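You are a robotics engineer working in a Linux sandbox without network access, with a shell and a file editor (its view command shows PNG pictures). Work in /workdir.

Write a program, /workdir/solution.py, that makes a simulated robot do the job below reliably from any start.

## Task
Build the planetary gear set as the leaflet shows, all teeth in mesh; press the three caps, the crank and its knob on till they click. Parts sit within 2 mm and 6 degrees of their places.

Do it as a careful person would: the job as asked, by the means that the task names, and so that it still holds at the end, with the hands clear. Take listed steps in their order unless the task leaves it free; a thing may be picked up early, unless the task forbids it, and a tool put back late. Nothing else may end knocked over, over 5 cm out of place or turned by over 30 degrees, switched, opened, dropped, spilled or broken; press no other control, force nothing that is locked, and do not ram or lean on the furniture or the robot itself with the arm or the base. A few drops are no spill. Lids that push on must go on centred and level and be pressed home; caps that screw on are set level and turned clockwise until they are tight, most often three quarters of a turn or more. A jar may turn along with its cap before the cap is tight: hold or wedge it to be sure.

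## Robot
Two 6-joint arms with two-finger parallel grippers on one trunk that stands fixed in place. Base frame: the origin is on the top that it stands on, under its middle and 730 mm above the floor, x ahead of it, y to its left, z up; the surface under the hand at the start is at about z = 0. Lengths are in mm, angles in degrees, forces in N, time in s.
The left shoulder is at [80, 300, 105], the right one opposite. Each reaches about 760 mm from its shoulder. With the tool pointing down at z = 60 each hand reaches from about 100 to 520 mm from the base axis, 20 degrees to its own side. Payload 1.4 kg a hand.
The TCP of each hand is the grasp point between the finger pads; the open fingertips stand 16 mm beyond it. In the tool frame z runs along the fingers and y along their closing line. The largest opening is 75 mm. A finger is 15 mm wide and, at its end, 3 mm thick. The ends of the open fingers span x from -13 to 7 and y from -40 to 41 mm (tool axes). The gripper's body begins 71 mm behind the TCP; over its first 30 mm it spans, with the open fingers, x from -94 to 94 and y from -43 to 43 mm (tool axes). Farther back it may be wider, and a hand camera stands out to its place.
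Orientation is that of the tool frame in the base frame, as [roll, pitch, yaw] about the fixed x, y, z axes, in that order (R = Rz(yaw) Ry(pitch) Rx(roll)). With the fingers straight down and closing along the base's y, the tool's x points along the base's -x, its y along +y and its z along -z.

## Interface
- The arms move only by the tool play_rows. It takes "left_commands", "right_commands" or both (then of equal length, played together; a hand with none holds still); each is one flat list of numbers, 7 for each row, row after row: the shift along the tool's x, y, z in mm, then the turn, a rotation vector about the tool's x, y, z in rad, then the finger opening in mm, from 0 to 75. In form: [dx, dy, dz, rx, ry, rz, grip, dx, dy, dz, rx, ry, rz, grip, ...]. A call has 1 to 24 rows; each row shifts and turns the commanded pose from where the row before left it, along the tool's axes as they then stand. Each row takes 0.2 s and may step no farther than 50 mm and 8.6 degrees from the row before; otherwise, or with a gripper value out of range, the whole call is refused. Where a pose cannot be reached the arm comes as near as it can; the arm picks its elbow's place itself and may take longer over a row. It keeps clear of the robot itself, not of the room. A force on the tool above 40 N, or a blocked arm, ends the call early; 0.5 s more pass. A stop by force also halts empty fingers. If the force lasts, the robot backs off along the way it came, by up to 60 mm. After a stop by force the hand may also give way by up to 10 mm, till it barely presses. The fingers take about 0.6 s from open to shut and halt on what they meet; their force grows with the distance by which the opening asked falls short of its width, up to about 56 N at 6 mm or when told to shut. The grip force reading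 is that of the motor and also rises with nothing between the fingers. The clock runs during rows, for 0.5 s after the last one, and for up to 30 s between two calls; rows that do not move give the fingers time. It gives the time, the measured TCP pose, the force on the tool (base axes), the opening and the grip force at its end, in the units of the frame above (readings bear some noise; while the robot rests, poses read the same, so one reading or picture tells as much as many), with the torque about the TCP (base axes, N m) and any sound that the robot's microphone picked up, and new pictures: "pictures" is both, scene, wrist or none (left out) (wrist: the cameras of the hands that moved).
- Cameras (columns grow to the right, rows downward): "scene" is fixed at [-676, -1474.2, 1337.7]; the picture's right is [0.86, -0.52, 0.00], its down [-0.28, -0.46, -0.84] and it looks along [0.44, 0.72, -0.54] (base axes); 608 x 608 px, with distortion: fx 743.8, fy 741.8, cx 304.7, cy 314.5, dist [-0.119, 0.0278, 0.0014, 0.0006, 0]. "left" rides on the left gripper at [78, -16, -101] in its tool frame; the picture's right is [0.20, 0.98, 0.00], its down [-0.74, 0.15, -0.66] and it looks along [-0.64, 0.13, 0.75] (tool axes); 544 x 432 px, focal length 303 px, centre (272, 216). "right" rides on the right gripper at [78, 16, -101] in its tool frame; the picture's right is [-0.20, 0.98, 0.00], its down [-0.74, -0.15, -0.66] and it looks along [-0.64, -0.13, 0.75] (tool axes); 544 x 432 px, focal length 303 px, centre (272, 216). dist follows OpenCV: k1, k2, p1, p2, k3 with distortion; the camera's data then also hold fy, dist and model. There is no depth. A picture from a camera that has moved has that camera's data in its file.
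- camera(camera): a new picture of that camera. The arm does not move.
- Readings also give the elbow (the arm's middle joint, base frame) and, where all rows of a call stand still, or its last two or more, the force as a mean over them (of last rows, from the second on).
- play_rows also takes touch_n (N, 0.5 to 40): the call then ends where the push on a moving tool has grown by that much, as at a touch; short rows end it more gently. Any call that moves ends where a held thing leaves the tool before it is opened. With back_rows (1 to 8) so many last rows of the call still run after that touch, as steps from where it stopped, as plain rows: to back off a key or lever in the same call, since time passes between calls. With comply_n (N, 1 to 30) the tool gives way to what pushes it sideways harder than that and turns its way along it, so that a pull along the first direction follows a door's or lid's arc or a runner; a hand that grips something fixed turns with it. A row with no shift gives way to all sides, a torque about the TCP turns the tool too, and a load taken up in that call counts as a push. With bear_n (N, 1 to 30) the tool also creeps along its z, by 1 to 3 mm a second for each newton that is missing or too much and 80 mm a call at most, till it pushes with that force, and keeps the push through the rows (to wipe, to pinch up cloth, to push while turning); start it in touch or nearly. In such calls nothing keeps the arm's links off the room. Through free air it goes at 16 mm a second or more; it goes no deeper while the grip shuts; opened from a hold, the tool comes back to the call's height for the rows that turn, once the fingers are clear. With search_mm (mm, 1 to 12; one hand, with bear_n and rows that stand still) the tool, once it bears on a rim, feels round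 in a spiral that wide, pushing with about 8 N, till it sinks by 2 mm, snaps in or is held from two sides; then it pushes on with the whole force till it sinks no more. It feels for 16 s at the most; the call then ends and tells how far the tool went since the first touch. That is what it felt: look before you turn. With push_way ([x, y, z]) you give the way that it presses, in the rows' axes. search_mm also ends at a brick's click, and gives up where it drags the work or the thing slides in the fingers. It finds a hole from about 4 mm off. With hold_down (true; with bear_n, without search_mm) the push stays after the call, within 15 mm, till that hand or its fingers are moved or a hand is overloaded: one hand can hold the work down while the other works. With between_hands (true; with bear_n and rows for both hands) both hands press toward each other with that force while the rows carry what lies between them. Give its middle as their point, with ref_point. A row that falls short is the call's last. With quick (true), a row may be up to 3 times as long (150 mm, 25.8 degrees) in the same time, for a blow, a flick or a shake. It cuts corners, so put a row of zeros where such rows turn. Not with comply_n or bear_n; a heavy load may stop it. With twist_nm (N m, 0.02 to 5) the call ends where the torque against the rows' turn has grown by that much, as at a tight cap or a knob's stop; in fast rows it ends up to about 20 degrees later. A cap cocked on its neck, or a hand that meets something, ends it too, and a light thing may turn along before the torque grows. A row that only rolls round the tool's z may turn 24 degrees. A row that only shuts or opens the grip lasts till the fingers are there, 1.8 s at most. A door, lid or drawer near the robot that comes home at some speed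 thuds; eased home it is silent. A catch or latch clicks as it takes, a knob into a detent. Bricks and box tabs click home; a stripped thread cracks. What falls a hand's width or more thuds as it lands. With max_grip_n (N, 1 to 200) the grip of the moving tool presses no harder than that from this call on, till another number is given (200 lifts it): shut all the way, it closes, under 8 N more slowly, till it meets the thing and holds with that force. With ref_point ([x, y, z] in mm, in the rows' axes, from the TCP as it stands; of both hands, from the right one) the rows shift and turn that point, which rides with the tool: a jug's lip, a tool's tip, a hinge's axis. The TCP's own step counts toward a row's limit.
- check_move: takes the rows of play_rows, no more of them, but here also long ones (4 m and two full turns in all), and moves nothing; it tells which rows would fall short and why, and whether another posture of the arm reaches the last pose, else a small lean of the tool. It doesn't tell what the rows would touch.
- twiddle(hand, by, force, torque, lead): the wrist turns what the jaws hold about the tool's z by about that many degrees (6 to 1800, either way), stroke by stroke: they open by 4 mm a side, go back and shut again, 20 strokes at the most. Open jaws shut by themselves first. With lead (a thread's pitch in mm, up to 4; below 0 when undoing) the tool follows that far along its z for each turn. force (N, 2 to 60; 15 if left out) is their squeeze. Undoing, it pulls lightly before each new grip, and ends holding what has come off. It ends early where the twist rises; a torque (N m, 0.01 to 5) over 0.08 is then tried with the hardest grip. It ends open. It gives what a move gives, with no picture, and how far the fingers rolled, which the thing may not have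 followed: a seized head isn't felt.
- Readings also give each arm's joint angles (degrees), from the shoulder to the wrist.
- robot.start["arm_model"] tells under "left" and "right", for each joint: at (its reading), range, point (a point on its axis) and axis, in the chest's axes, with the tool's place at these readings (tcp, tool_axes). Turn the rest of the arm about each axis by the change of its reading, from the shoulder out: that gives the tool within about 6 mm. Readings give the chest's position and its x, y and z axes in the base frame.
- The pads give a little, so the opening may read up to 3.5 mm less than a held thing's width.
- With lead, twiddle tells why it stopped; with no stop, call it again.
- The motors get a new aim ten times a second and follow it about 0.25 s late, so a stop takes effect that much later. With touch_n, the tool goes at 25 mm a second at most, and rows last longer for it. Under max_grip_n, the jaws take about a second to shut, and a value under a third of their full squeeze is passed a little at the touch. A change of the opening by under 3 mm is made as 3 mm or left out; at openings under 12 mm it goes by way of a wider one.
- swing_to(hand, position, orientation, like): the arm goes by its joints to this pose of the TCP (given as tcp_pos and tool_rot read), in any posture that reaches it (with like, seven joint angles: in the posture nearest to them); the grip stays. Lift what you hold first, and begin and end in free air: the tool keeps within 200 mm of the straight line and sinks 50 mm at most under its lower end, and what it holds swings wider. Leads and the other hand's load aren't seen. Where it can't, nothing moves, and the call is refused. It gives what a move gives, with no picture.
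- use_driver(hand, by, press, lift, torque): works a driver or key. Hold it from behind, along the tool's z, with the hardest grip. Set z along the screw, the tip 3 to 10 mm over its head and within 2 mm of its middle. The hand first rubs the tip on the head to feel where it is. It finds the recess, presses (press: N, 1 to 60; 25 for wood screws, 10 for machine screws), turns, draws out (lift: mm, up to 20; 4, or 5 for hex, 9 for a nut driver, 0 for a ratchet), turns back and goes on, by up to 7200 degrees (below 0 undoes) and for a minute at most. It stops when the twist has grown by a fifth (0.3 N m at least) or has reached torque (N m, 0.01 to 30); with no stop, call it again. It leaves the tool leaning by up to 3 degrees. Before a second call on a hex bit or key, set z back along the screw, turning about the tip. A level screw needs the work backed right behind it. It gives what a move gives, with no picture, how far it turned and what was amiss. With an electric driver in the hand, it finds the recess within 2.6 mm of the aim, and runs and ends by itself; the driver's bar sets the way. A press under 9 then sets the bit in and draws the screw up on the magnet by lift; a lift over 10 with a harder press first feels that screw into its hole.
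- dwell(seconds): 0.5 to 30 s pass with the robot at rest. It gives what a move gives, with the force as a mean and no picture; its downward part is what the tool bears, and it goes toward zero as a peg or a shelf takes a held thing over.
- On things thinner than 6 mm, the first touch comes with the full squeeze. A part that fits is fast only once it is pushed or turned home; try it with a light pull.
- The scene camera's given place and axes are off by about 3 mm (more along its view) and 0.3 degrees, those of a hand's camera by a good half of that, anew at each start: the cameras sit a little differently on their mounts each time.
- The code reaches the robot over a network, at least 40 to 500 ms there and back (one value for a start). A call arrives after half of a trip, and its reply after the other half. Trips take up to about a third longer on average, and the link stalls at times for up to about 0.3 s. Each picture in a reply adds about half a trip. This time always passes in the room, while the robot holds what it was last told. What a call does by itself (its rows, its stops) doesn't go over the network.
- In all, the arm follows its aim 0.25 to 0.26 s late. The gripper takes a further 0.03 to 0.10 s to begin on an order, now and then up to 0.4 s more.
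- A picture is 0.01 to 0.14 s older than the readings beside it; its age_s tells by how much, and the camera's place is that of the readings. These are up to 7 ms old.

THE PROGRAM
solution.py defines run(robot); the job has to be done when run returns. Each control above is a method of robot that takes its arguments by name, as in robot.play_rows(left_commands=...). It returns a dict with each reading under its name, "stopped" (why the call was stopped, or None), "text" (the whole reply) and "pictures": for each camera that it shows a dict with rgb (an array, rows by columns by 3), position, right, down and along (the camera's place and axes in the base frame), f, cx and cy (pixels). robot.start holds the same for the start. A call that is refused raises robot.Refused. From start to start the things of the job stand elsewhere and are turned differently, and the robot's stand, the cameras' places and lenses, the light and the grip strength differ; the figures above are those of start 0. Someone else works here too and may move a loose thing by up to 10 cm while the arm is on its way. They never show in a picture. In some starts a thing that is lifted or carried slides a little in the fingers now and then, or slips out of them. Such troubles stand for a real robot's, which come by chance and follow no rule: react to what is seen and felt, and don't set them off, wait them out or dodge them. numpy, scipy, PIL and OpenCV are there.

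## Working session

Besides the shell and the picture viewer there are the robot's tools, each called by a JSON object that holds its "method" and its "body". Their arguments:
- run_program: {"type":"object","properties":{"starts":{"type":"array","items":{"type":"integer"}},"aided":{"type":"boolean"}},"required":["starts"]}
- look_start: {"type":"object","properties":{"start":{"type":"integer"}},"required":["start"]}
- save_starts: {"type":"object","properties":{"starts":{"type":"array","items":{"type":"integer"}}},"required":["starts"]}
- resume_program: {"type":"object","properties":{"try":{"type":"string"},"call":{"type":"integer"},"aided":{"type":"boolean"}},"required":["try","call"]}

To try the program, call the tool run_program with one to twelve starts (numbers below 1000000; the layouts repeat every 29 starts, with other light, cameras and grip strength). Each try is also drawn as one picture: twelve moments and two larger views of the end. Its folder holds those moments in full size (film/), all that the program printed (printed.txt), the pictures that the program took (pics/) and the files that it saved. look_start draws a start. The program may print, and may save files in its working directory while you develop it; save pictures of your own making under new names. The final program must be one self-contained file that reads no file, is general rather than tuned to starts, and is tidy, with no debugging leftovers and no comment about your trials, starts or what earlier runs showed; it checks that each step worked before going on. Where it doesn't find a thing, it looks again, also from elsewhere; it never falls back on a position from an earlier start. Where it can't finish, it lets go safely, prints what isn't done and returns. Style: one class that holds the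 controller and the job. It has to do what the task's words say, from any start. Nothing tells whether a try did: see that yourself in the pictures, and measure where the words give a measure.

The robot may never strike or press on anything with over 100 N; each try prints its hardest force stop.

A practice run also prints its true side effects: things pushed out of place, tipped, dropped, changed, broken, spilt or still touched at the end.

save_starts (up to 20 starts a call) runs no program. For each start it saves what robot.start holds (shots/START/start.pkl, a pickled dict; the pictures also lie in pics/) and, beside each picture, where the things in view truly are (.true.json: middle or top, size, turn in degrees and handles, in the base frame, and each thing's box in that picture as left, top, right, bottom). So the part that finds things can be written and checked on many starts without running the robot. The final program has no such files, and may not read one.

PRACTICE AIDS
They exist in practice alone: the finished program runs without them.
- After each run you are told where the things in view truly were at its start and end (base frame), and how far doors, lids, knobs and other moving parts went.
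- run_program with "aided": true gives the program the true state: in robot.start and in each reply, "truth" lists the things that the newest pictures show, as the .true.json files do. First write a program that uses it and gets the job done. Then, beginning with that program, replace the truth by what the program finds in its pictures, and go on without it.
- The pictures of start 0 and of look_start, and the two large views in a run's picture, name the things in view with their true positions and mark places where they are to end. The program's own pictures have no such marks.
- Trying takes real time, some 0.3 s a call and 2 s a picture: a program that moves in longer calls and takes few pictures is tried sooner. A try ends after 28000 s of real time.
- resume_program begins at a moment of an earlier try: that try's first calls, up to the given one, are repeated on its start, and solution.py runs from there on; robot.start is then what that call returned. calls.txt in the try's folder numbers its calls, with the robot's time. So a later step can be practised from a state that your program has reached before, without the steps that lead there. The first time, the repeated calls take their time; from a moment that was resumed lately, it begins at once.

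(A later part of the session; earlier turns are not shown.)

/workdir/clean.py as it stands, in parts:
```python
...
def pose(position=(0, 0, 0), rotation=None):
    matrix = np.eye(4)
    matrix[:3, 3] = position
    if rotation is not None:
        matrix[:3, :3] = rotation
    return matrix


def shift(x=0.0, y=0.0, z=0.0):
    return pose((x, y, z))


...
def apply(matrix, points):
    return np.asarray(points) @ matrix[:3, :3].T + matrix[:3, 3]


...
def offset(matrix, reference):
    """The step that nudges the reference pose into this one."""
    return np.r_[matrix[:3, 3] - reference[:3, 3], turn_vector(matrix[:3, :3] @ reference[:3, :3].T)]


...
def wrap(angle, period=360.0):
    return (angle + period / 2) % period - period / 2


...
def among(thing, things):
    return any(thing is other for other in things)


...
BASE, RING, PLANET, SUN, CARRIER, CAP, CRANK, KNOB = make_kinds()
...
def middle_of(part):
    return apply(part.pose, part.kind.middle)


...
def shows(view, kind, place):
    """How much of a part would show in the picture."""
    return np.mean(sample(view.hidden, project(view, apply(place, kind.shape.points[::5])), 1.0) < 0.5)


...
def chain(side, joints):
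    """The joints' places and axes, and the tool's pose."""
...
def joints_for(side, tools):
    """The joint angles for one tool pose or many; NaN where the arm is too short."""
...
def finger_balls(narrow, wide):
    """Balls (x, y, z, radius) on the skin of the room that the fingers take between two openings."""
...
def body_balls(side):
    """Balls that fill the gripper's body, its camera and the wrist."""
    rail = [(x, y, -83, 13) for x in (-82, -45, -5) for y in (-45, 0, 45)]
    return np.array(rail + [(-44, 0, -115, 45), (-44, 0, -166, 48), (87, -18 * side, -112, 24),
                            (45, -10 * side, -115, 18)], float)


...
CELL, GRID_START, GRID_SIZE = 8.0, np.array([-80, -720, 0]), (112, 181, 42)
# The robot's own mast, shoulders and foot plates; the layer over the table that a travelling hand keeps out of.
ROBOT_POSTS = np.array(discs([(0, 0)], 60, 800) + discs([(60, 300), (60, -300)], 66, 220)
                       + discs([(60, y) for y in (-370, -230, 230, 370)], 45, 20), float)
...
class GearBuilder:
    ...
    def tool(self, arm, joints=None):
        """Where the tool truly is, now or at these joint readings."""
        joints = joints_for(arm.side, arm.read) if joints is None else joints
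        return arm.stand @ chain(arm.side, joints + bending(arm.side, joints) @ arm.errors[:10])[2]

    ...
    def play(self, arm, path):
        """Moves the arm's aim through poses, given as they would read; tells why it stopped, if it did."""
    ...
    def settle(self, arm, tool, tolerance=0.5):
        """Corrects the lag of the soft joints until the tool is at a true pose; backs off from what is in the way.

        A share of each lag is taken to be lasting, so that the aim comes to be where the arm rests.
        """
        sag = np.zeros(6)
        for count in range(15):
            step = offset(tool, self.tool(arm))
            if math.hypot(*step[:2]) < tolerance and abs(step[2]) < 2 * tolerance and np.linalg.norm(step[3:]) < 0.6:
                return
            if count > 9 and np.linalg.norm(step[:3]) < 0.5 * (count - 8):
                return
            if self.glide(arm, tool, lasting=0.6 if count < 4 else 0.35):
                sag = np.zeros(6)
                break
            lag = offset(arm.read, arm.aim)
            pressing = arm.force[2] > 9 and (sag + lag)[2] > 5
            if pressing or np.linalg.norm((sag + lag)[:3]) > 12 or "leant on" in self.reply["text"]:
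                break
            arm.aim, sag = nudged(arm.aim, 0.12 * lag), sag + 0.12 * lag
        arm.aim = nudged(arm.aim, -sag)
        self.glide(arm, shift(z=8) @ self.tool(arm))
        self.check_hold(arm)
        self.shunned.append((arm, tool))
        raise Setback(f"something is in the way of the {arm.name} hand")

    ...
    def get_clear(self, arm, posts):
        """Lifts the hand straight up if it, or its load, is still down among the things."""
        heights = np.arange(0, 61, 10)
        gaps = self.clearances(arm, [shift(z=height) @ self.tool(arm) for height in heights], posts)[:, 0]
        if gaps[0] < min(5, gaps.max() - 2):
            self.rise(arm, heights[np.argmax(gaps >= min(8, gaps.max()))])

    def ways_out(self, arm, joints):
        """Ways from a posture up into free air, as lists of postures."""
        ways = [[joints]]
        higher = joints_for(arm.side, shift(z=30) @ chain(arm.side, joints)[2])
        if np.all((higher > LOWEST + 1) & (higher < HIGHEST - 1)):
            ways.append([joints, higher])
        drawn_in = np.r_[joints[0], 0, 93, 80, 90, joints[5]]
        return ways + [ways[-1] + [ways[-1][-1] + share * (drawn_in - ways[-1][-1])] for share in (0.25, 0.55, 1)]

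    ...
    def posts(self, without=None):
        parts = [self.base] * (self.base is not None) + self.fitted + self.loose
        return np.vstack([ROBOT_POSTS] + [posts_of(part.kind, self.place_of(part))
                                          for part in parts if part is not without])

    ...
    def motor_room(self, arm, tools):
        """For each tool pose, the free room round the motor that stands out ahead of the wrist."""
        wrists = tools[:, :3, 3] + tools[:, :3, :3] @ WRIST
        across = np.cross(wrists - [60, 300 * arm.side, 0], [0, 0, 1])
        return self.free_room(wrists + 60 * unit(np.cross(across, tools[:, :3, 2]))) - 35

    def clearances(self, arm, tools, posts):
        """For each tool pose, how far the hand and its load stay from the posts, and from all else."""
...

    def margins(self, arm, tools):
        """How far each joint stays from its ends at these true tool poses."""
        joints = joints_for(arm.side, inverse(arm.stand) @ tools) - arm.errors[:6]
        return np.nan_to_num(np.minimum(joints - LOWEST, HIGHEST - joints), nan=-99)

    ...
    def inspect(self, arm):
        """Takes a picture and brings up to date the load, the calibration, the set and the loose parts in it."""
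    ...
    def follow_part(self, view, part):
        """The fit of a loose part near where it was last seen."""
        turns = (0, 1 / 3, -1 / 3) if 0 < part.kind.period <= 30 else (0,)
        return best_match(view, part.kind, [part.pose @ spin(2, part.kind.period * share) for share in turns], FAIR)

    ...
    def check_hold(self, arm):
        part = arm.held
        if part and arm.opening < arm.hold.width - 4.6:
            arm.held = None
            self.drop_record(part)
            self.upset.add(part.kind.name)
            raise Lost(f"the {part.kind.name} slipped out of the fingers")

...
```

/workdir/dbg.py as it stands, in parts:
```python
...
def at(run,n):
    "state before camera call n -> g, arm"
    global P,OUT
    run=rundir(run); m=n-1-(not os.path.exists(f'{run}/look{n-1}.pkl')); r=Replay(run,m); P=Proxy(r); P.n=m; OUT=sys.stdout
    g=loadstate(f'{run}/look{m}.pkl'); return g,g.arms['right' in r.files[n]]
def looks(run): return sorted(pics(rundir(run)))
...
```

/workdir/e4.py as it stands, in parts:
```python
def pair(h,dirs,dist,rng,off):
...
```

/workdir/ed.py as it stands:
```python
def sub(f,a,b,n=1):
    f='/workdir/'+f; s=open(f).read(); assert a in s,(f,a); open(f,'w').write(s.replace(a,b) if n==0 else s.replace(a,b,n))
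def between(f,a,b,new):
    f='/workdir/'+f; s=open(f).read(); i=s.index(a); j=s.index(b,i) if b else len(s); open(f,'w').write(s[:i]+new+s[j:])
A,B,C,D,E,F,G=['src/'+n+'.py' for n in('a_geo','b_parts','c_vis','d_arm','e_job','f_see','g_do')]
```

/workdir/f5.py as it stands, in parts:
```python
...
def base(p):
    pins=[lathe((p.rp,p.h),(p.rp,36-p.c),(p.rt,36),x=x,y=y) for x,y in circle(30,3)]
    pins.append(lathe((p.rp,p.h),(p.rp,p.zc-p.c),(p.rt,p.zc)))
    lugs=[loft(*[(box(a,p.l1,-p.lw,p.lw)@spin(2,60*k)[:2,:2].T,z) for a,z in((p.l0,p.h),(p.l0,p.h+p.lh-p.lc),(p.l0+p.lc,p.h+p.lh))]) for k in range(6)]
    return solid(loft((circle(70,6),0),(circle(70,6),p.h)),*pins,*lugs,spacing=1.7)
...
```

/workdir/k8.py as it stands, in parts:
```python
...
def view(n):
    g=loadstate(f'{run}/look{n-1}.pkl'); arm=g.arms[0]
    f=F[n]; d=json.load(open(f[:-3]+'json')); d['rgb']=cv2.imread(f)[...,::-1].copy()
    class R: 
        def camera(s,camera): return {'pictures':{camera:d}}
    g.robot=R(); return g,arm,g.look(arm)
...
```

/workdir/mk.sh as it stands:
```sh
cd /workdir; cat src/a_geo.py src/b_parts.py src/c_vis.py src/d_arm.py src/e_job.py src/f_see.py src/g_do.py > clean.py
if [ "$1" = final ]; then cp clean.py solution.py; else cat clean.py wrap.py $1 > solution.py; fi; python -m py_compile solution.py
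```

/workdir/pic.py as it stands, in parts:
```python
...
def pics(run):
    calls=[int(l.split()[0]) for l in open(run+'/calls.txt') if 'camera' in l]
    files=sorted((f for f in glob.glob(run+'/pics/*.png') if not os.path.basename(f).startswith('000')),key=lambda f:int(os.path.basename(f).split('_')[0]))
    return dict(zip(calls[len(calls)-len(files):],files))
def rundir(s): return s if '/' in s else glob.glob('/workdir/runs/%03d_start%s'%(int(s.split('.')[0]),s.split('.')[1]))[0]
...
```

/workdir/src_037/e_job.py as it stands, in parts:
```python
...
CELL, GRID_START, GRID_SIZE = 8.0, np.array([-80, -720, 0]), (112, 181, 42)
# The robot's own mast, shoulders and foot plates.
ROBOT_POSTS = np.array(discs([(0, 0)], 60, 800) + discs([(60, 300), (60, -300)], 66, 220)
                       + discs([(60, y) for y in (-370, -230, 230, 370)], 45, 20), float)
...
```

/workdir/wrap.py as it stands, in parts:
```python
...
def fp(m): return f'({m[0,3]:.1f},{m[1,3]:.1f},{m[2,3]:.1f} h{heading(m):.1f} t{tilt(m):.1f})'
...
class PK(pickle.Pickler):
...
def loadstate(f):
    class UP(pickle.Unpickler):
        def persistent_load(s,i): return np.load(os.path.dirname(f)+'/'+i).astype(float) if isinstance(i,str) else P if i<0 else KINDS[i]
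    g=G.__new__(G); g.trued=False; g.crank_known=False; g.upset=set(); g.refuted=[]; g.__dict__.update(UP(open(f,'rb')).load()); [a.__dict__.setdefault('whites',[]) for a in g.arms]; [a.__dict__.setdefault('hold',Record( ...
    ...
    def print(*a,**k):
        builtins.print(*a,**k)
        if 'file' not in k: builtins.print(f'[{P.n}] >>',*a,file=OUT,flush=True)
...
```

```bash
cd /workdir && cp -r src src_051 && grep -n "clearances\|LOW_AIR\|get_clear\|body_balls" src/*.py && cat k17.py | head -30 && cat dbg.py && cat wrap.py && head -30 pl1.py
```

```text
src/d_arm.py:77:def body_balls(side):
src/e_job.py:14:LOW_AIR = (0, 0, 0, 2000, 32)
src/e_job.py:176:        posts = np.vstack([self.posts(arm.held), LOW_AIR])
src/e_job.py:177:        self.get_clear(arm, posts)
src/e_job.py:179:        wanted = np.minimum(self.clearances(arm, [self.tool(arm, end) for end in ends], posts).min(axis=0) - 1, 14)
src/e_job.py:190:            gap = (self.clearances(arm, [self.tool(arm, posture) for posture in postures], posts) - wanted).min()
src/e_job.py:202:    def get_clear(self, arm, posts):
src/e_job.py:205:        gaps = self.clearances(arm, [shift(z=height) @ self.tool(arm) for height in heights], posts)[:, 0]
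src/e_job.py:235:        tools = tools[self.gaps(tools, np.vstack([finger_balls(0, 75), body_balls(0)]), ROBOT_POSTS)[1] > 15]
src/e_job.py:277:    def clearances(self, arm, tools, posts):
src/e_job.py:280:                 body_balls(arm.side)]
src/e_job.py:300:            body, body_room = self.gaps(tools, body_balls(arm.side), posts)
from dbg import *
import dbg; dbg.say=lambda *a:None
def load(run,name):
    f=f'runs/{run}/pics/{name}'; d=json.load(open(f+'.json')); d['rgb']=cv2.imread(f+'.png')[...,::-1].copy(); return d
def prep(s,n,side):
    st=max(k for k in (int(re.findall(r'\d+',f)[-1]) for f in glob.glob(f'runs/050_start{s}/look*.pkl')) if k<=n)
    g=loadstate(f'runs/050_start{s}/look{st}.pkl'); log=pickle.load(open(f'runs/050_start{s}/log.pkl','rb'))
    held=next(a for a in g.arms if a.held); arm=g.arms[side=='right']
    if arm is not held: arm.held,arm.in_hand,arm.gripped,arm.hold=held.held,held.gripped,held.gripped,held.hold; held.held=None
    r0=pose(log[0][arm.name+'_tcp_pos'],Rotation.from_euler('xyz',log[0][arm.name+'_tool_rot'],degrees=True).as_matrix())
    nominal=inverse(r0)@camera_pose(json.load(open(f'runs/049_start{s}/pics/000_{arm.name}.json')))
    def feed(name):
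        pic=load(f'049_start{s}',f'{name}_{side}')
        def look(arm):
            v=develop(pic,arm.whites); arm.read=camera_pose(pic)@inverse(nominal)
            v.arm,v.joints,v.opening=arm,joints_for(arm.side,arm.read),13.5; g.aim(v); return v
        g.look=look
    return g,arm,feed
if __name__=='__main__':
  ims=[]
  for s,n,side,names in ((133,633,'left',[755,767,771,873,878,882,896]),(139,655,'right',[655,665,678,773,779])):
    for d in (0,-5,5):
      g,arm,feed=prep(s,n,side); g.turn_train(d); out=[]
      for name in names:
        feed(name); v=g.inspect(arm); seat=g.base.pose@g.seats(KNOB)[0]
        out.append(f"{name}:{heading(g.on_base(CRANK)[0]):.1f}{'' if among(g.base,v.seen) else '?'} {(v.tool@arm.in_hand-seat)[:2,3].round(1)}")
      print(s,d,' '.join(out))
import glob,json,os
exec(open('/workdir/clean.py').read()+open('/workdir/wrap.py').read())
from pic import pics,rundir
src=open('/workdir/off.py').read(); exec(src[src.index('def sheet'):src.index('def svviews')])
class Replay:
    Refused=Exception
    def __init__(s,run,n): s.run=run; s.n=n; s.log=pickle.load(open(run+'/log.pkl','rb')); s.start=s.log[0]; s.files=pics(run)
    def picture(s,n):
        f=s.files[n]; d=json.load(open(f[:-3]+'json')); d['rgb']=cv2.imread(f)[...,::-1].copy(); d.update(s.log[n].get('_cam',{})); return d
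    def camera(s,camera):
        s.n+=1
        while s.n not in s.files: s.n+=1
        return {'pictures':{camera:s.picture(s.n)}}
    def dwell(s,seconds):
        if s.log[s.n+1]['_name']=='dwell': s.n+=1
        n=s.n
        while s.log[n].get('_name','play_rows')=='camera': n-=1
        return s.log[n]
    def play_rows(s,**k):
        if s.log[s.n+1]['_name']=='play_rows': s.n+=1
        n=s.n
        while s.log[n].get('_name','play_rows')!='play_rows': n-=1
        return s.log[n]
def at(run,n):
    "state before camera call n -> g, arm"
    global P,OUT
    run=rundir(run); m=n-1-(not os.path.exists(f'{run}/look{n-1}.pkl')); r=Replay(run,m); P=Proxy(r); P.n=m; OUT=sys.stdout
    g=loadstate(f'{run}/look{m}.pkl'); return g,g.arms['right' in r.files[n]]
def looks(run): return sorted(pics(rundir(run)))
def gray(v,m,box,size=420):
    w=Record(**v.__dict__); w.image=np.dstack([m*255]*3); return w
def show(run,n,size=390,half=55,inspect=True,gam=.75):
    global OUT
    n=max(k for k in looks(run) if k<=n); g,arm=at(run,n); OUT=open('/dev/null','w')
    try: v=g.inspect(arm) if inspect else g.look(arm)
    except Setback as e: g,arm=at(run,n); OUT=open('/dev/null','w'); v=g.look(arm)
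    items=[(fingers(v.opening),v.tool,v.hand*0)]
    if arm.held: items.append((arm.held.kind.shape,v.tool@arm.in_hand,v.hand))
    else: items+=[(p.kind.shape,p.pose,v.hidden) for p in g.loose if math.dist(p.pose[:3,3],v.tool[:3,3])<90]
    if g.base and math.dist(g.base.pose[:2,3],v.tool[:2,3])<90:
        M=g.members(v,g.base.pose); items+=[(m.kind.shape,g.base.pose@m.seat,m.hidden) for m in M]
    c=project(v,apply(v.tool,[0,0,14])); return overlay(v,items,size,np.r_[c-half,c+half],gam,f'{run} {n}')


# ======== dev wrapper ========
import re,pickle,time,traceback,sys,os
np.set_printoptions(precision=2,suppress=True,linewidth=200)
G=GearBuilder; KINDS=BASE,RING,PLANET,SUN,CARRIER,CAP,CRANK,KNOB
class Proxy:
    def __init__(s,r): s.r=r; s.start=r.start; s.Refused=r.Refused; s.log=[{k:v for k,v in r.start.items() if k!='pictures'}]; s.n=0; s.t=0; s.verbose=1
    def __getattr__(s,name):
        def f(**k):
            rep=getattr(s.r,name)(**k); s.n+=1; s.t=rep.get('clock',s.t)
            s.log.append(dict({a:b for a,b in rep.items() if a!='pictures'},_name=name,_args=k,_cam={a:b for p in rep.get('pictures',{}).values() for a,b in p.items() if a!='rgb'}))
            if name=='play_rows':
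                h='left' if 'left_commands' in k else 'right'
                extra=[l for l in rep['text'].split('\n') if ':' not in l or not l.startswith(('left','right','chest','clock'))]
                extra=[l for l in extra if l.strip() and not l.startswith('stops so far')]
                if 'bear_n' in k or extra or rep['stopped']:
                    say('     ',[a for a in k if 'comm' not in a],len(k[h+'_commands'])//7,'z',rep[h+'_tcp_pos'][2],'F',rep[h+'_wrist_force'],'o',rep[h+'_opening'],rep['stopped'] or '',' | '.join(extra)[:330])
            return rep
        return f
P=None; OUT=None
def say(*a): print(f'[{P.n} {P.t:.0f}]',*a,file=OUT,flush=True)
def fp(m): return f'({m[0,3]:.1f},{m[1,3]:.1f},{m[2,3]:.1f} h{heading(m):.1f} t{tilt(m):.1f})'
def ft(m): return f'({m[0,3]:.0f},{m[1,3]:.0f},{m[2,3]:.0f} yaw{heading(m@DOWN):.0f} pitch{math.degrees(math.asin(-m[2,0])):.0f})'
def hook(name,before=None,after=None):
    f=getattr(G,name)
    def g(self,*a,**k):
        if before: before(self,*a,**k)
        r=f(self,*a,**k)
        if after: after(self,r,*a,**k)
        return r
    setattr(G,name,g)
def a_survey(s,r):
    say('SURVEY',s.surveys,'sightings',len(s.sightings),'cpu',round(time.process_time()))
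    for p in [s.base]*(s.base is not None)+s.loose: say('   ',p.kind.name,fp(p.pose),round(p.score,2),p.evidence if len(p.kind.twins)>1 else '')
    for a in s.arms: say('   ',a.name,a.errors,a.mount[:3,3])
hook('survey',after=a_survey)
hook('sight_mat',after=lambda s,r,v: s.surveys and s.base and say('  mat',r and np.r_[r.pose[2,3],turn_vector(r.pose@inverse(s.mat.pose))]))
hook('plan',after=lambda s,r,k: say('PLAN',k.name,fp(r[0].pose),r[1].name,ft(r[0].pose@r[2].grip),'RELAY'*int(not r[2].fitting)+('TIGHT%.0f'%r[2].gape)*(r[2].gape<GAPE),'rest',None if r[3] is None else fp(r[3]),'cpu',round(time.process_time())))
hook('find',after=lambda s,r,v,p: say('  find',fp(p.pose),r,'' if among(p,v.seen) else 'UNSEEN',p.evidence if len(p.kind.twins)>1 else ''))
hook('approach',after=lambda s,r,a,p,g: say('  find*',fp(p.pose),r,p.evidence if len(p.kind.twins)>1 else ''))
def b_load(s,v): s._ih=v.arm.in_hand; s._gr=v.arm.gripped
hook('follow_load',b_load,lambda s,r,v: say('  load',offset(v.arm.in_hand@inverse(s._ih)@shift(z=10),shift(z=10)),r and f'{r.share:.2f}/{r.count}','SLID' if np.abs(v.arm.gripped-s._gr).max()>1e-6 else '',v.arm.held.evidence if len(v.arm.held.kind.twins)>1 else ''))
hook('follow_set',after=lambda s,r,v,sl: (sl is FINE or not r) and s.base and math.dist(v.tool[:2,3],s.base.pose[:2,3])<90 and say('  set',fp(s.base.pose),r and ' '.join(f'{o.share:.2f}/{o.count}' for o in r.group),[round(heading(p.seat),1) for p in s.fitted if p.kind.period],s.base.evidence if len(s.fitted)<2 else ''))
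hook('line_up',after=lambda s,r,a: say('  lined',fp(r),ft(s.tool(a)),offset(s.tool(a)@a.in_hand,s.base.pose@r)))
hook('sink',after=lambda s,r,a,seat: say('  lowered %.1f'%r,offset(s.tool(a)@a.in_hand,s.base.pose@seat)))
hook('rise_over_seat',after=lambda s,r,v,p: say('SEAT',p.kind.name,r and round(r,1),p.clicked))
hook('press',lambda s,a,f: setattr(s,'_z',(a.read,s.clicks)),lambda s,r,a,f: say('  press',f,'F',P.log[-3].get(a.name+'_mean force'),'peak',(np.array(P.log[-3][a.name+'_tcp_pos'])-s._z[0][:3,3]).round(1),'after',offset(a.read,s._z[0]).round(1),'SNAP'*(s.clicks>s._z[1])))
hook('wiggle',lambda s,a,ax,an: say('  wiggle',an))
hook('confirm',after=lambda s,r,p: say('CONFIRM',p.kind.name,fp(p.pose),round(p.score,2),any(p is q for q in s.loose)))
hook('oversee',after=lambda s,r,a,p: say('OVERSEE',r.name,ft(s.tool(r))))
hook('turn_train',after=lambda s,r,a: say('  train %.1f -> error %.1f'%(a,s.crank_error())))
hook('press_on',lambda s,p,h: say('PRESS_ON',p.kind.name,h))
ROOMS={}
class PK(pickle.Pickler):
    def persistent_id(s,o):
        for i,k in enumerate(KINDS):
            if o is k: return i
        if o is P: return -1
        if isinstance(o,np.ndarray) and o.shape==GRID_SIZE:
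            if id(o) not in ROOMS: ROOMS[id(o)]=(f'room{len(ROOMS)}.npy',o); np.save(ROOMS[id(o)][0],o.astype('f2'))
            return ROOMS[id(o)][0]
def loadstate(f):
    class UP(pickle.Unpickler):
        def persistent_load(s,i): return np.load(os.path.dirname(f)+'/'+i).astype(float) if isinstance(i,str) else P if i<0 else KINDS[i]
    g=G.__new__(G); g.trued=False; g.crank_known=False; g.upset=set(); g.refuted=[]; g.__dict__.update(UP(open(f,'rb')).load()); [a.__dict__.setdefault('whites',[]) for a in g.arms]; [a.__dict__.setdefault('hold',Record(width=getattr(a,'width',0),fitting=True,seen=True,misses=0)) for a in g.arms]; [a.hold.__dict__.setdefault("tries",0) for a in g.arms]; [setattr(p,'evidence',np.zeros(2)) for p in g.loose+g.fitted if p.kind is CAP and len(p.evidence)<2]; return g
def ckpt(s,tag):
    d=dict(s.__dict__); d['reply']={k:v for k,v in d['reply'].items() if k!='pictures'}
    if type(P.r).__name__!='Replay': PK(open(f'{tag}{P.n}.pkl','wb')).dump(d)
hook('next_step',lambda s:ckpt(s,'state')); hook('look',lambda s,a:ckpt(s,'look'))
RESUME=None
def real_run(robot):
    if RESUME:
        g=loadstate(RESUME); P.n=int(re.findall(r'\d+',RESUME)[-1]); P.log=P.log*(P.n+1)
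    else: g=G(robot)
    main(g)
hook('turn_crank',lambda s: say('TURN %.1f'%s.crank_error()),lambda s,r: say('  turned %.1f'%s.crank_error()))
def main(g): g.build(); g.finish()
def run(robot):
    global P,OUT,print
    P=Proxy(robot); OUT=open('dev.txt','w'); import builtins
    def print(*a,**k):
        builtins.print(*a,**k)
        if 'file' not in k: builtins.print(f'[{P.n}] >>',*a,file=OUT,flush=True)
    try: real_run(P)
    except Exception: print('CRASH',traceback.format_exc()[-90:]); builtins.print(traceback.format_exc(),file=OUT)
    finally:
        import resource; say('END cpu',round(time.process_time()),'rss',resource.getrusage(0).ru_maxrss//1024)
        if type(robot).__name__!='Replay': pickle.dump(P.log,open('log.pkl','wb'))
"planner check for toppled parts"
from dbg import *
import dbg
for run,n,kind in (('36.11',370,SUN),):
  n=max(k for k in looks(run) if k<=n)
  for lean in ((180,90) if kind is CAP else (113,)):
    for yaw in (0,100,200,290) if lean!=180 else (0,):
        g,arm=at(run,n); dbg.OUT=sys.stdout
        g.loose=[p for p in g.loose if p.kind is not kind]; [setattr(a,'held',None) for a in g.arms]
        b=g.base.pose[:3,3]
        p=Record(kind=kind,pose=shift(b[0]-40,b[1]+(125 if kind is CAP else -125))@spin(2,yaw)@leaning(kind,lean),mark=None,evidence=np.zeros(len(kind.twins))); g.loose.append(p)
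        try: g.plan(kind)
        except Setback as e: print(run,lean,yaw,e)
```

```bash
cd /workdir && cat > /tmp/p.py <<'EOF'
exec(open('ed.py').read())
sub(E,"""# The robot's own mast, shoulders and foot plates; the layer over the table that a travelling hand keeps out of.
""","""# The robot's own mast, shoulders and foot plates.
""")
sub(E,"""LOW_AIR = (0, 0, 0, 2000, 32)
""","""# The layer over the table that a travelling hand keeps out of, and the berth that it gives to everything.
LOW_AIR, BERTH = 32, 14
""")
between(E,"        posts = np.vstack([self.posts(arm.held), LOW_AIR])","        self.check_hold(arm)\n        if stopped:","""        self.get_clear(arm)
        stopped = self.play(arm, [chain(arm.side, posture)[2] for posture in self.route(arm, joints)])
""")
between(E,"    def get_clear(self, arm, posts):","        if gaps[0] <","""    def get_clear(self, arm):
        \"\"\"Lifts the hand straight up if it, or its load, is still down among the things.\"\"\"
        heights = np.arange(0, 61, 10)
        gaps = self.clearances(arm, [shift(z=height) @ self.tool(arm) for height in heights])[:, :2].min(axis=1)
""")
sub(E,"""    def ways_out(self, arm, joints):""",'''    def route(self, arm, joints):
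        """The postures on the shortest way to these joint readings that keeps its berth, but for its very ends."""
        ends = (joints_for(arm.side, arm.read), joints)
        at_start, at_end = self.clearances(arm, [self.tool(arm, end) for end in ends]) - 1
        ways = [np.array(start + end[::-1]) for start in self.ways_out(arm, ends[0])
                for end in self.ways_out(arm, ends[1])]
        lengths = [np.cumsum(np.r_[0, np.abs(np.diff(way, axis=0) * [1.3, 1.3, 1.3, 1, 1, 0.7]).max(axis=1) + 1e-6])
                   for way in ways]
        best, best_gap = None, -np.inf
        for way, length in sorted(zip(ways, lengths), key=lambda pair: pair[1][-1]):
            count = math.ceil(length[-1] / (2.6 if arm.held else 3.4)) + 1
            share = np.arange(1, count + 1) / count
            along = length[-1] * (share - 0.4 * np.sin(2 * np.pi * share) / (2 * np.pi))
            postures = np.array([np.interp(along, length, column) for column in way.T]).T
            wanted = np.minimum(at_start + along[:, None] / 3, at_end + (length[-1] - along[:, None]) / 3)
            gaps = self.clearances(arm, [self.tool(arm, posture) for posture in postures])
            gap = (gaps - np.minimum(wanted, BERTH)).min()
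            if gap > best_gap + 0.5:
                best, best_gap = postures, gap
            if gap >= 0:
                break
        return best

    def ways_out(self, arm, joints):''')
between(E,"    def clearances(self, arm, tools, posts):","    def margins(",'''    def clearances(self, arm, tools):
        """For each tool pose, how far the hand and its load stay from the low air, the posts, and all else."""
        balls = [finger_balls(*sorted([arm.opening, max(arm.grip, arm.opening * (arm.held is not None))])),
                 body_balls(arm.side)]
        if arm.held:
            points = arm.held.kind.shape.points
            balls.append(np.pad(apply(arm.in_hand, points[::max(1, len(points) // 70)]), ((0, 0), (0, 1))))
        tools, balls = np.array(tools), np.vstack(balls)
        lowest = (tools[:, 2, :3] @ balls[:, :3].T + tools[:, 2, 3:] - balls[:, 3]).min(axis=1)
        hard, soft = self.gaps(tools, balls, self.posts(arm.held))
        return np.c_[lowest - LOW_AIR, hard, np.minimum(soft, self.motor_room(arm, tools))]

''')
EOF
python /tmp/p.py && sh mk.sh && sed -n '/def travel/,/def ways_out/p' clean.py
cat > k26.py <<'EOF'
from dbg import *
import dbg, sys; dbg.say=lambda *a:None
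DENSE=np.array([(x,y,-83,13) for x in np.linspace(-82,-5,7) for y in np.linspace(-45,45,7)],float)
def old(self,arm,joints):
    cl=lambda T:(lambda c:np.c_[c[:,:2].min(1),c[:,2]])(self.clearances(arm,T))
    ends=(joints_for(arm.side,arm.read),joints)
    wanted=np.minimum(cl([self.tool(arm,e) for e in ends]).min(0)-1,14)
    routes=[np.array(s+e[::-1]) for s in self.ways_out(arm,ends[0]) for e in self.ways_out(arm,ends[1])]
    lengths=[np.cumsum(np.r_[0,np.abs(np.diff(r,axis=0)*[1.3,1.3,1.3,1,1,.7]).max(1)+1e-6]) for r in routes]
    best,bg=None,-np.inf
    for route,length in sorted(zip(routes,lengths),key=lambda p:p[1][-1]):
        count=math.ceil(length[-1]/(2.6 if arm.held else 3.4))+1; share=np.arange(1,count+1)/count
        along=length[-1]*(share-.4*np.sin(2*np.pi*share)/(2*np.pi))
        P=np.array([np.interp(along,length,c) for c in route.T]).T
        gap=(cl([self.tool(arm,p) for p in P])-wanted).min()
        if gap>bg: best,bg=P,gap
        if gap>=0: break
    return best
def rate(g,arm,P):
    T=np.array([g.tool(arm,p) for p in P]); c=g.clearances(arm,T)
    return np.r_[c.min(0),g.gaps(T,DENSE,g.posts(arm.held))[0].min(),len(P)]
rows=[]
for run in sys.argv[1:]:
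    d=rundir(run); ns=sorted(int(re.findall(r'\d+',f)[-1]) for f in glob.glob(d+'/look*.pkl'))
    prev=None
    for n in ns:
        g=loadstate(f'{d}/look{n}.pkl')
        if prev is not None and prev.base is not None:
            for a,b in zip(prev.arms,g.arms):
                if math.dist(a.read[:2,3],b.read[:2,3])>30 and (a.held is None)==(b.held is None):
                    # from the earlier pose, lifted clear
                    hs=np.arange(0,61,10); gaps=g.clearances(b,[shift(z=h)@g.tool(b,joints_for(b.side,a.read)) for h in hs])[:,:2].min(1)
                    h=hs[np.argmax(gaps>=min(8,gaps.max()))] if gaps[0]<min(5,gaps.max()-2) else 0
                    J=joints_for(b.side,b.read); keep=b.read; b.read=shift(z=h)@a.read
                    if np.isnan(joints_for(b.side,b.read)).any(): b.read=keep; continue
                    o,w=rate(g,b,old(g,b,J)),rate(g,b,g.route(b,J)); e=g.clearances(b,[g.tool(b),g.tool(b,J)]).min(0); b.read=keep
                    rows.append(np.r_[o,w])
                    if min(o[1],o[3],w[1],w[3])<8 or w[2]<o[2]-3 or w[4]>o[4]+25: print(run,n,b.held and b.held.kind.name,'ends',e.round(),'old',o.round(),'new',w.round())
        prev=g
rows=np.array(rows); print(len(rows),rows.mean(0).round(1),rows.min(0).round(1))
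EOF
timeout 550 python k26.py 51.143 51.140 51.141 51.142 51.144 51.145 51.162 51.168
```

```text
    def travel(self, arm, joints):
        """Takes the arm to these joint readings by the lowest way that is clear; the other arm parks first."""
        for other in self.arms:
            if other is not arm and self.surveys:
                self.park(other)
        arm.parked = False
        self.get_clear(arm)
        stopped = self.play(arm, [chain(arm.side, posture)[2] for posture in self.route(arm, joints)])
        self.check_hold(arm)
        if stopped:
            self.shunned.append((arm, self.tool(arm, joints)))
            raise Setback(f"the {arm.name} arm did not get there ({stopped})")
        self.regain_aim(arm, 0.3)

    def get_clear(self, arm):
        """Lifts the hand straight up if it, or its load, is still down among the things."""
        heights = np.arange(0, 61, 10)
        gaps = self.clearances(arm, [shift(z=height) @ self.tool(arm) for height in heights])[:, :2].min(axis=1)
        if gaps[0] < min(5, gaps.max() - 2):
            self.rise(arm, heights[np.argmax(gaps >= min(8, gaps.max()))])

    def route(self, arm, joints):
        """The postures on the shortest way to these joint readings that keeps its berth, but for its very ends."""
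        ends = (joints_for(arm.side, arm.read), joints)
        at_start, at_end = self.clearances(arm, [self.tool(arm, end) for end in ends]) - 1
        ways = [np.array(start + end[::-1]) for start in self.ways_out(arm, ends[0])
                for end in self.ways_out(arm, ends[1])]
        lengths = [np.cumsum(np.r_[0, np.abs(np.diff(way, axis=0) * [1.3, 1.3, 1.3, 1, 1, 0.7]).max(axis=1) + 1e-6])
                   for way in ways]
        best, best_gap = None, -np.inf
        for way, length in sorted(zip(ways, lengths), key=lambda pair: pair[1][-1]):
            count = math.ceil(length[-1] / (2.6 if arm.held else 3.4)) + 1
            share = np.arange(1, count + 1) / count
            along = length[-1] * (share - 0.4 * np.sin(2 * np.pi * share) / (2 * np.pi))
            postures = np.array([np.interp(along, length, column) for column in way.T]).T
            wanted = np.minimum(at_start + along[:, None] / 3, at_end + (length[-1] - along[:, None]) / 3)
            gaps = self.clearances(arm, [self.tool(arm, posture) for posture in postures])
            gap = (gaps - np.minimum(wanted, BERTH)).min()
            if gap > best_gap + 0.5:
                best, best_gap = postures, gap
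            if gap >= 0:
                break
        return best

    def ways_out(self, arm, joints):
51.143 561 crank knob ends [10. 42. 44.] old [12. 10. 43.  6. 42.] new [16. 27. 44. 27. 44.]
51.143 614 None ends [ 99.   9. 108.] old [ 99.   9. 108.  63.  21.] new [99.  9. 90. 63. 23.]
51.142 316 None ends [ 15.  11. 119.] old [ 15.  11. 126.  94.  19.] new [ 15.  18. 123.  98.  19.]
51.162 351 None ends [14. 15. 90.] old [14. 14. 96. 98. 43.] new [ 14.  19.  91. 102.  44.]
252 [ 28.4  24.1  84.4 100.8  27.   29.   24.8  84.4 101.6  27.5] [ 4.6  8.3  6.5  5.7  6.   4.6  8.7  6.5 16.2  6. ]
```

```bash
cd /workdir && cat > k27.py <<'EOF'
from dbg import *
import dbg, sys; dbg.say=lambda *a:None
# how the believed base pose changes from look to look, against the view's distance and share
for run in sys.argv[1:]:
    d=rundir(run); ns=sorted(int(re.findall(r'\d+',f)[-1]) for f in glob.glob(d+'/look*.pkl'))
    gs=[loadstate(f'{d}/look{n}.pkl') for n in ns]; files=pics(d)
    for n,g,h in zip(ns,gs,gs[1:]):
        if g.base is None or h.base is None or g.surveys!=h.surveys: continue
        o=offset(h.base.pose,g.base.pose); o[5]=wrap(o[5],120)
        if math.hypot(*o[:2])>3.5 or abs(o[5])>3:
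            k=min((m for m in files if m>n),default=None)
            if k is None: continue
            arm=g.arms['right' in files[k]]; cam=g.tool(arm)@arm.mount
            print(run,k,len(g.fitted),o.round(1)[[0,1,2,5]],'dist',round(math.dist(cam[:3,3],g.base.pose[:3,3])),'tcp',round(math.dist(g.tool(arm)[:2,3],g.base.pose[:2,3])))
EOF
timeout 550 python k27.py 51.143 51.140 51.141 51.142 51.144 51.145 51.162 51.168
```

```text
51.143 555 10 [ -5.1  -8.5   0.  -10.6] dist 396 tcp 279
51.162 690 11 [-3.9  0.3 -0.2 -0.2] dist 220 tcp 15
51.168 669 10 [-3.6 -1.1  0.6 -1. ] dist 232 tcp 40
```

```bash
cd /workdir && cat > /tmp/p.py <<'EOF'
exec(open('ed.py').read())
between(F,"        parts = [part for part in self.loose if part is not arm.held and shows(view","            fits.append((self.base","""        near = [part for part in self.loose + [self.base] if math.dist(middle_of(part), view.pose[:3, 3]) < 330]
        fits = [(part, self.follow_part(view, part)) for part in near
                if part is not arm.held and part is not self.base and shows(view, part.kind, part.pose) > 0.3]
        if among(self.base, near) and shows(view, BASE, self.base.pose) > 0.2:
""")
EOF
python /tmp/p.py && sh mk.sh && sed -n '/def inspect/,/def follow_part/p' clean.py && grep -n "def middle_of" -A3 clean.py && python lint.py; awk 'length>120' clean.py | head; python - <<'EOF'
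from dbg import *
import dbg
for n in (555,559,561):
    n=max(k for k in looks('51.143') if k<=n); g,arm=at('51.143',n); dbg.OUT=open('/dev/null','w'); b=g.base.pose; v=g.inspect(arm); print(n,fp(b),fp(g.base.pose),[p.kind.name for p in v.seen])
EOF
```

```text
    def inspect(self, arm):
        """Takes a picture and brings up to date the load, the calibration, the set and the loose parts in it."""
        view = self.look(arm)
        if arm.held:
            x, y, z = (inverse(self.base.pose) @ view.tool @ arm.in_hand)[:3, 3]
            if z > self.top() + 9 or math.hypot(x, y) > 70:
                self.follow_load(view)
        self.sight_mat(view)
        near = [part for part in self.loose + [self.base] if math.dist(middle_of(part), view.pose[:3, 3]) < 330]
        fits = [(part, self.follow_part(view, part)) for part in near
                if part is not arm.held and part is not self.base and shows(view, part.kind, part.pose) > 0.3]
        if among(self.base, near) and shows(view, BASE, self.base.pose) > 0.2:
            fits.append((self.base, self.follow_set(view, FAIR)))
        fits = [(part, fit) for part, fit in fits if fit]
        for part, fit in fits:
            if part.mark and math.dist(part.mark.pose[:2, 3], fit.pose[:2, 3]) > 12:
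                part.mark = None
            self.sight_part(view, part, fit)
        before = view.pose
        self.calibrate((40, 12))
        self.aim(view)
        view.seen = []
        for part, fit in fits:
            place = view.pose @ inverse(before) @ fit.pose
            part.pose = self.lie(part.kind, place)
            if self.follow_set(view, FINE) if part is self.base else self.fix_part(view, part, place):
                view.seen.append(part)
        return view

    def follow_part(self, view, part):
324:def middle_of(part):
325-    return apply(part.pose, part.kind.middle)
326-
327-
unused def __init__
no self tool
no self joints_to_read
no self ways_out
no self outlook
no self margins
no self calibrate_mount
no self follow_part
2038 lines
555 (398.6,160.5,-0.0 h35.4 t0.3) (398.6,160.5,-0.0 h35.4 t0.3) []
559 (393.6,152.0,0.0 h24.8 t0.0) (393.6,152.0,0.0 h24.8 t0.0) []
559 (393.6,152.0,0.0 h24.8 t0.0) (393.6,152.0,0.0 h24.8 t0.0) []
```

```bash
cd /workdir && sh mk.sh final && cp solution.py final_052.py && cp -r src src_052 && python - <<'EOF'
import ast,builtins
s=open('/workdir/solution.py').read(); ast.parse(s); print(len(s.splitlines()), 'open(' in s, 'pickle' in s, 'truth' in s)
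EOF
```

```text
2037 False False False
```

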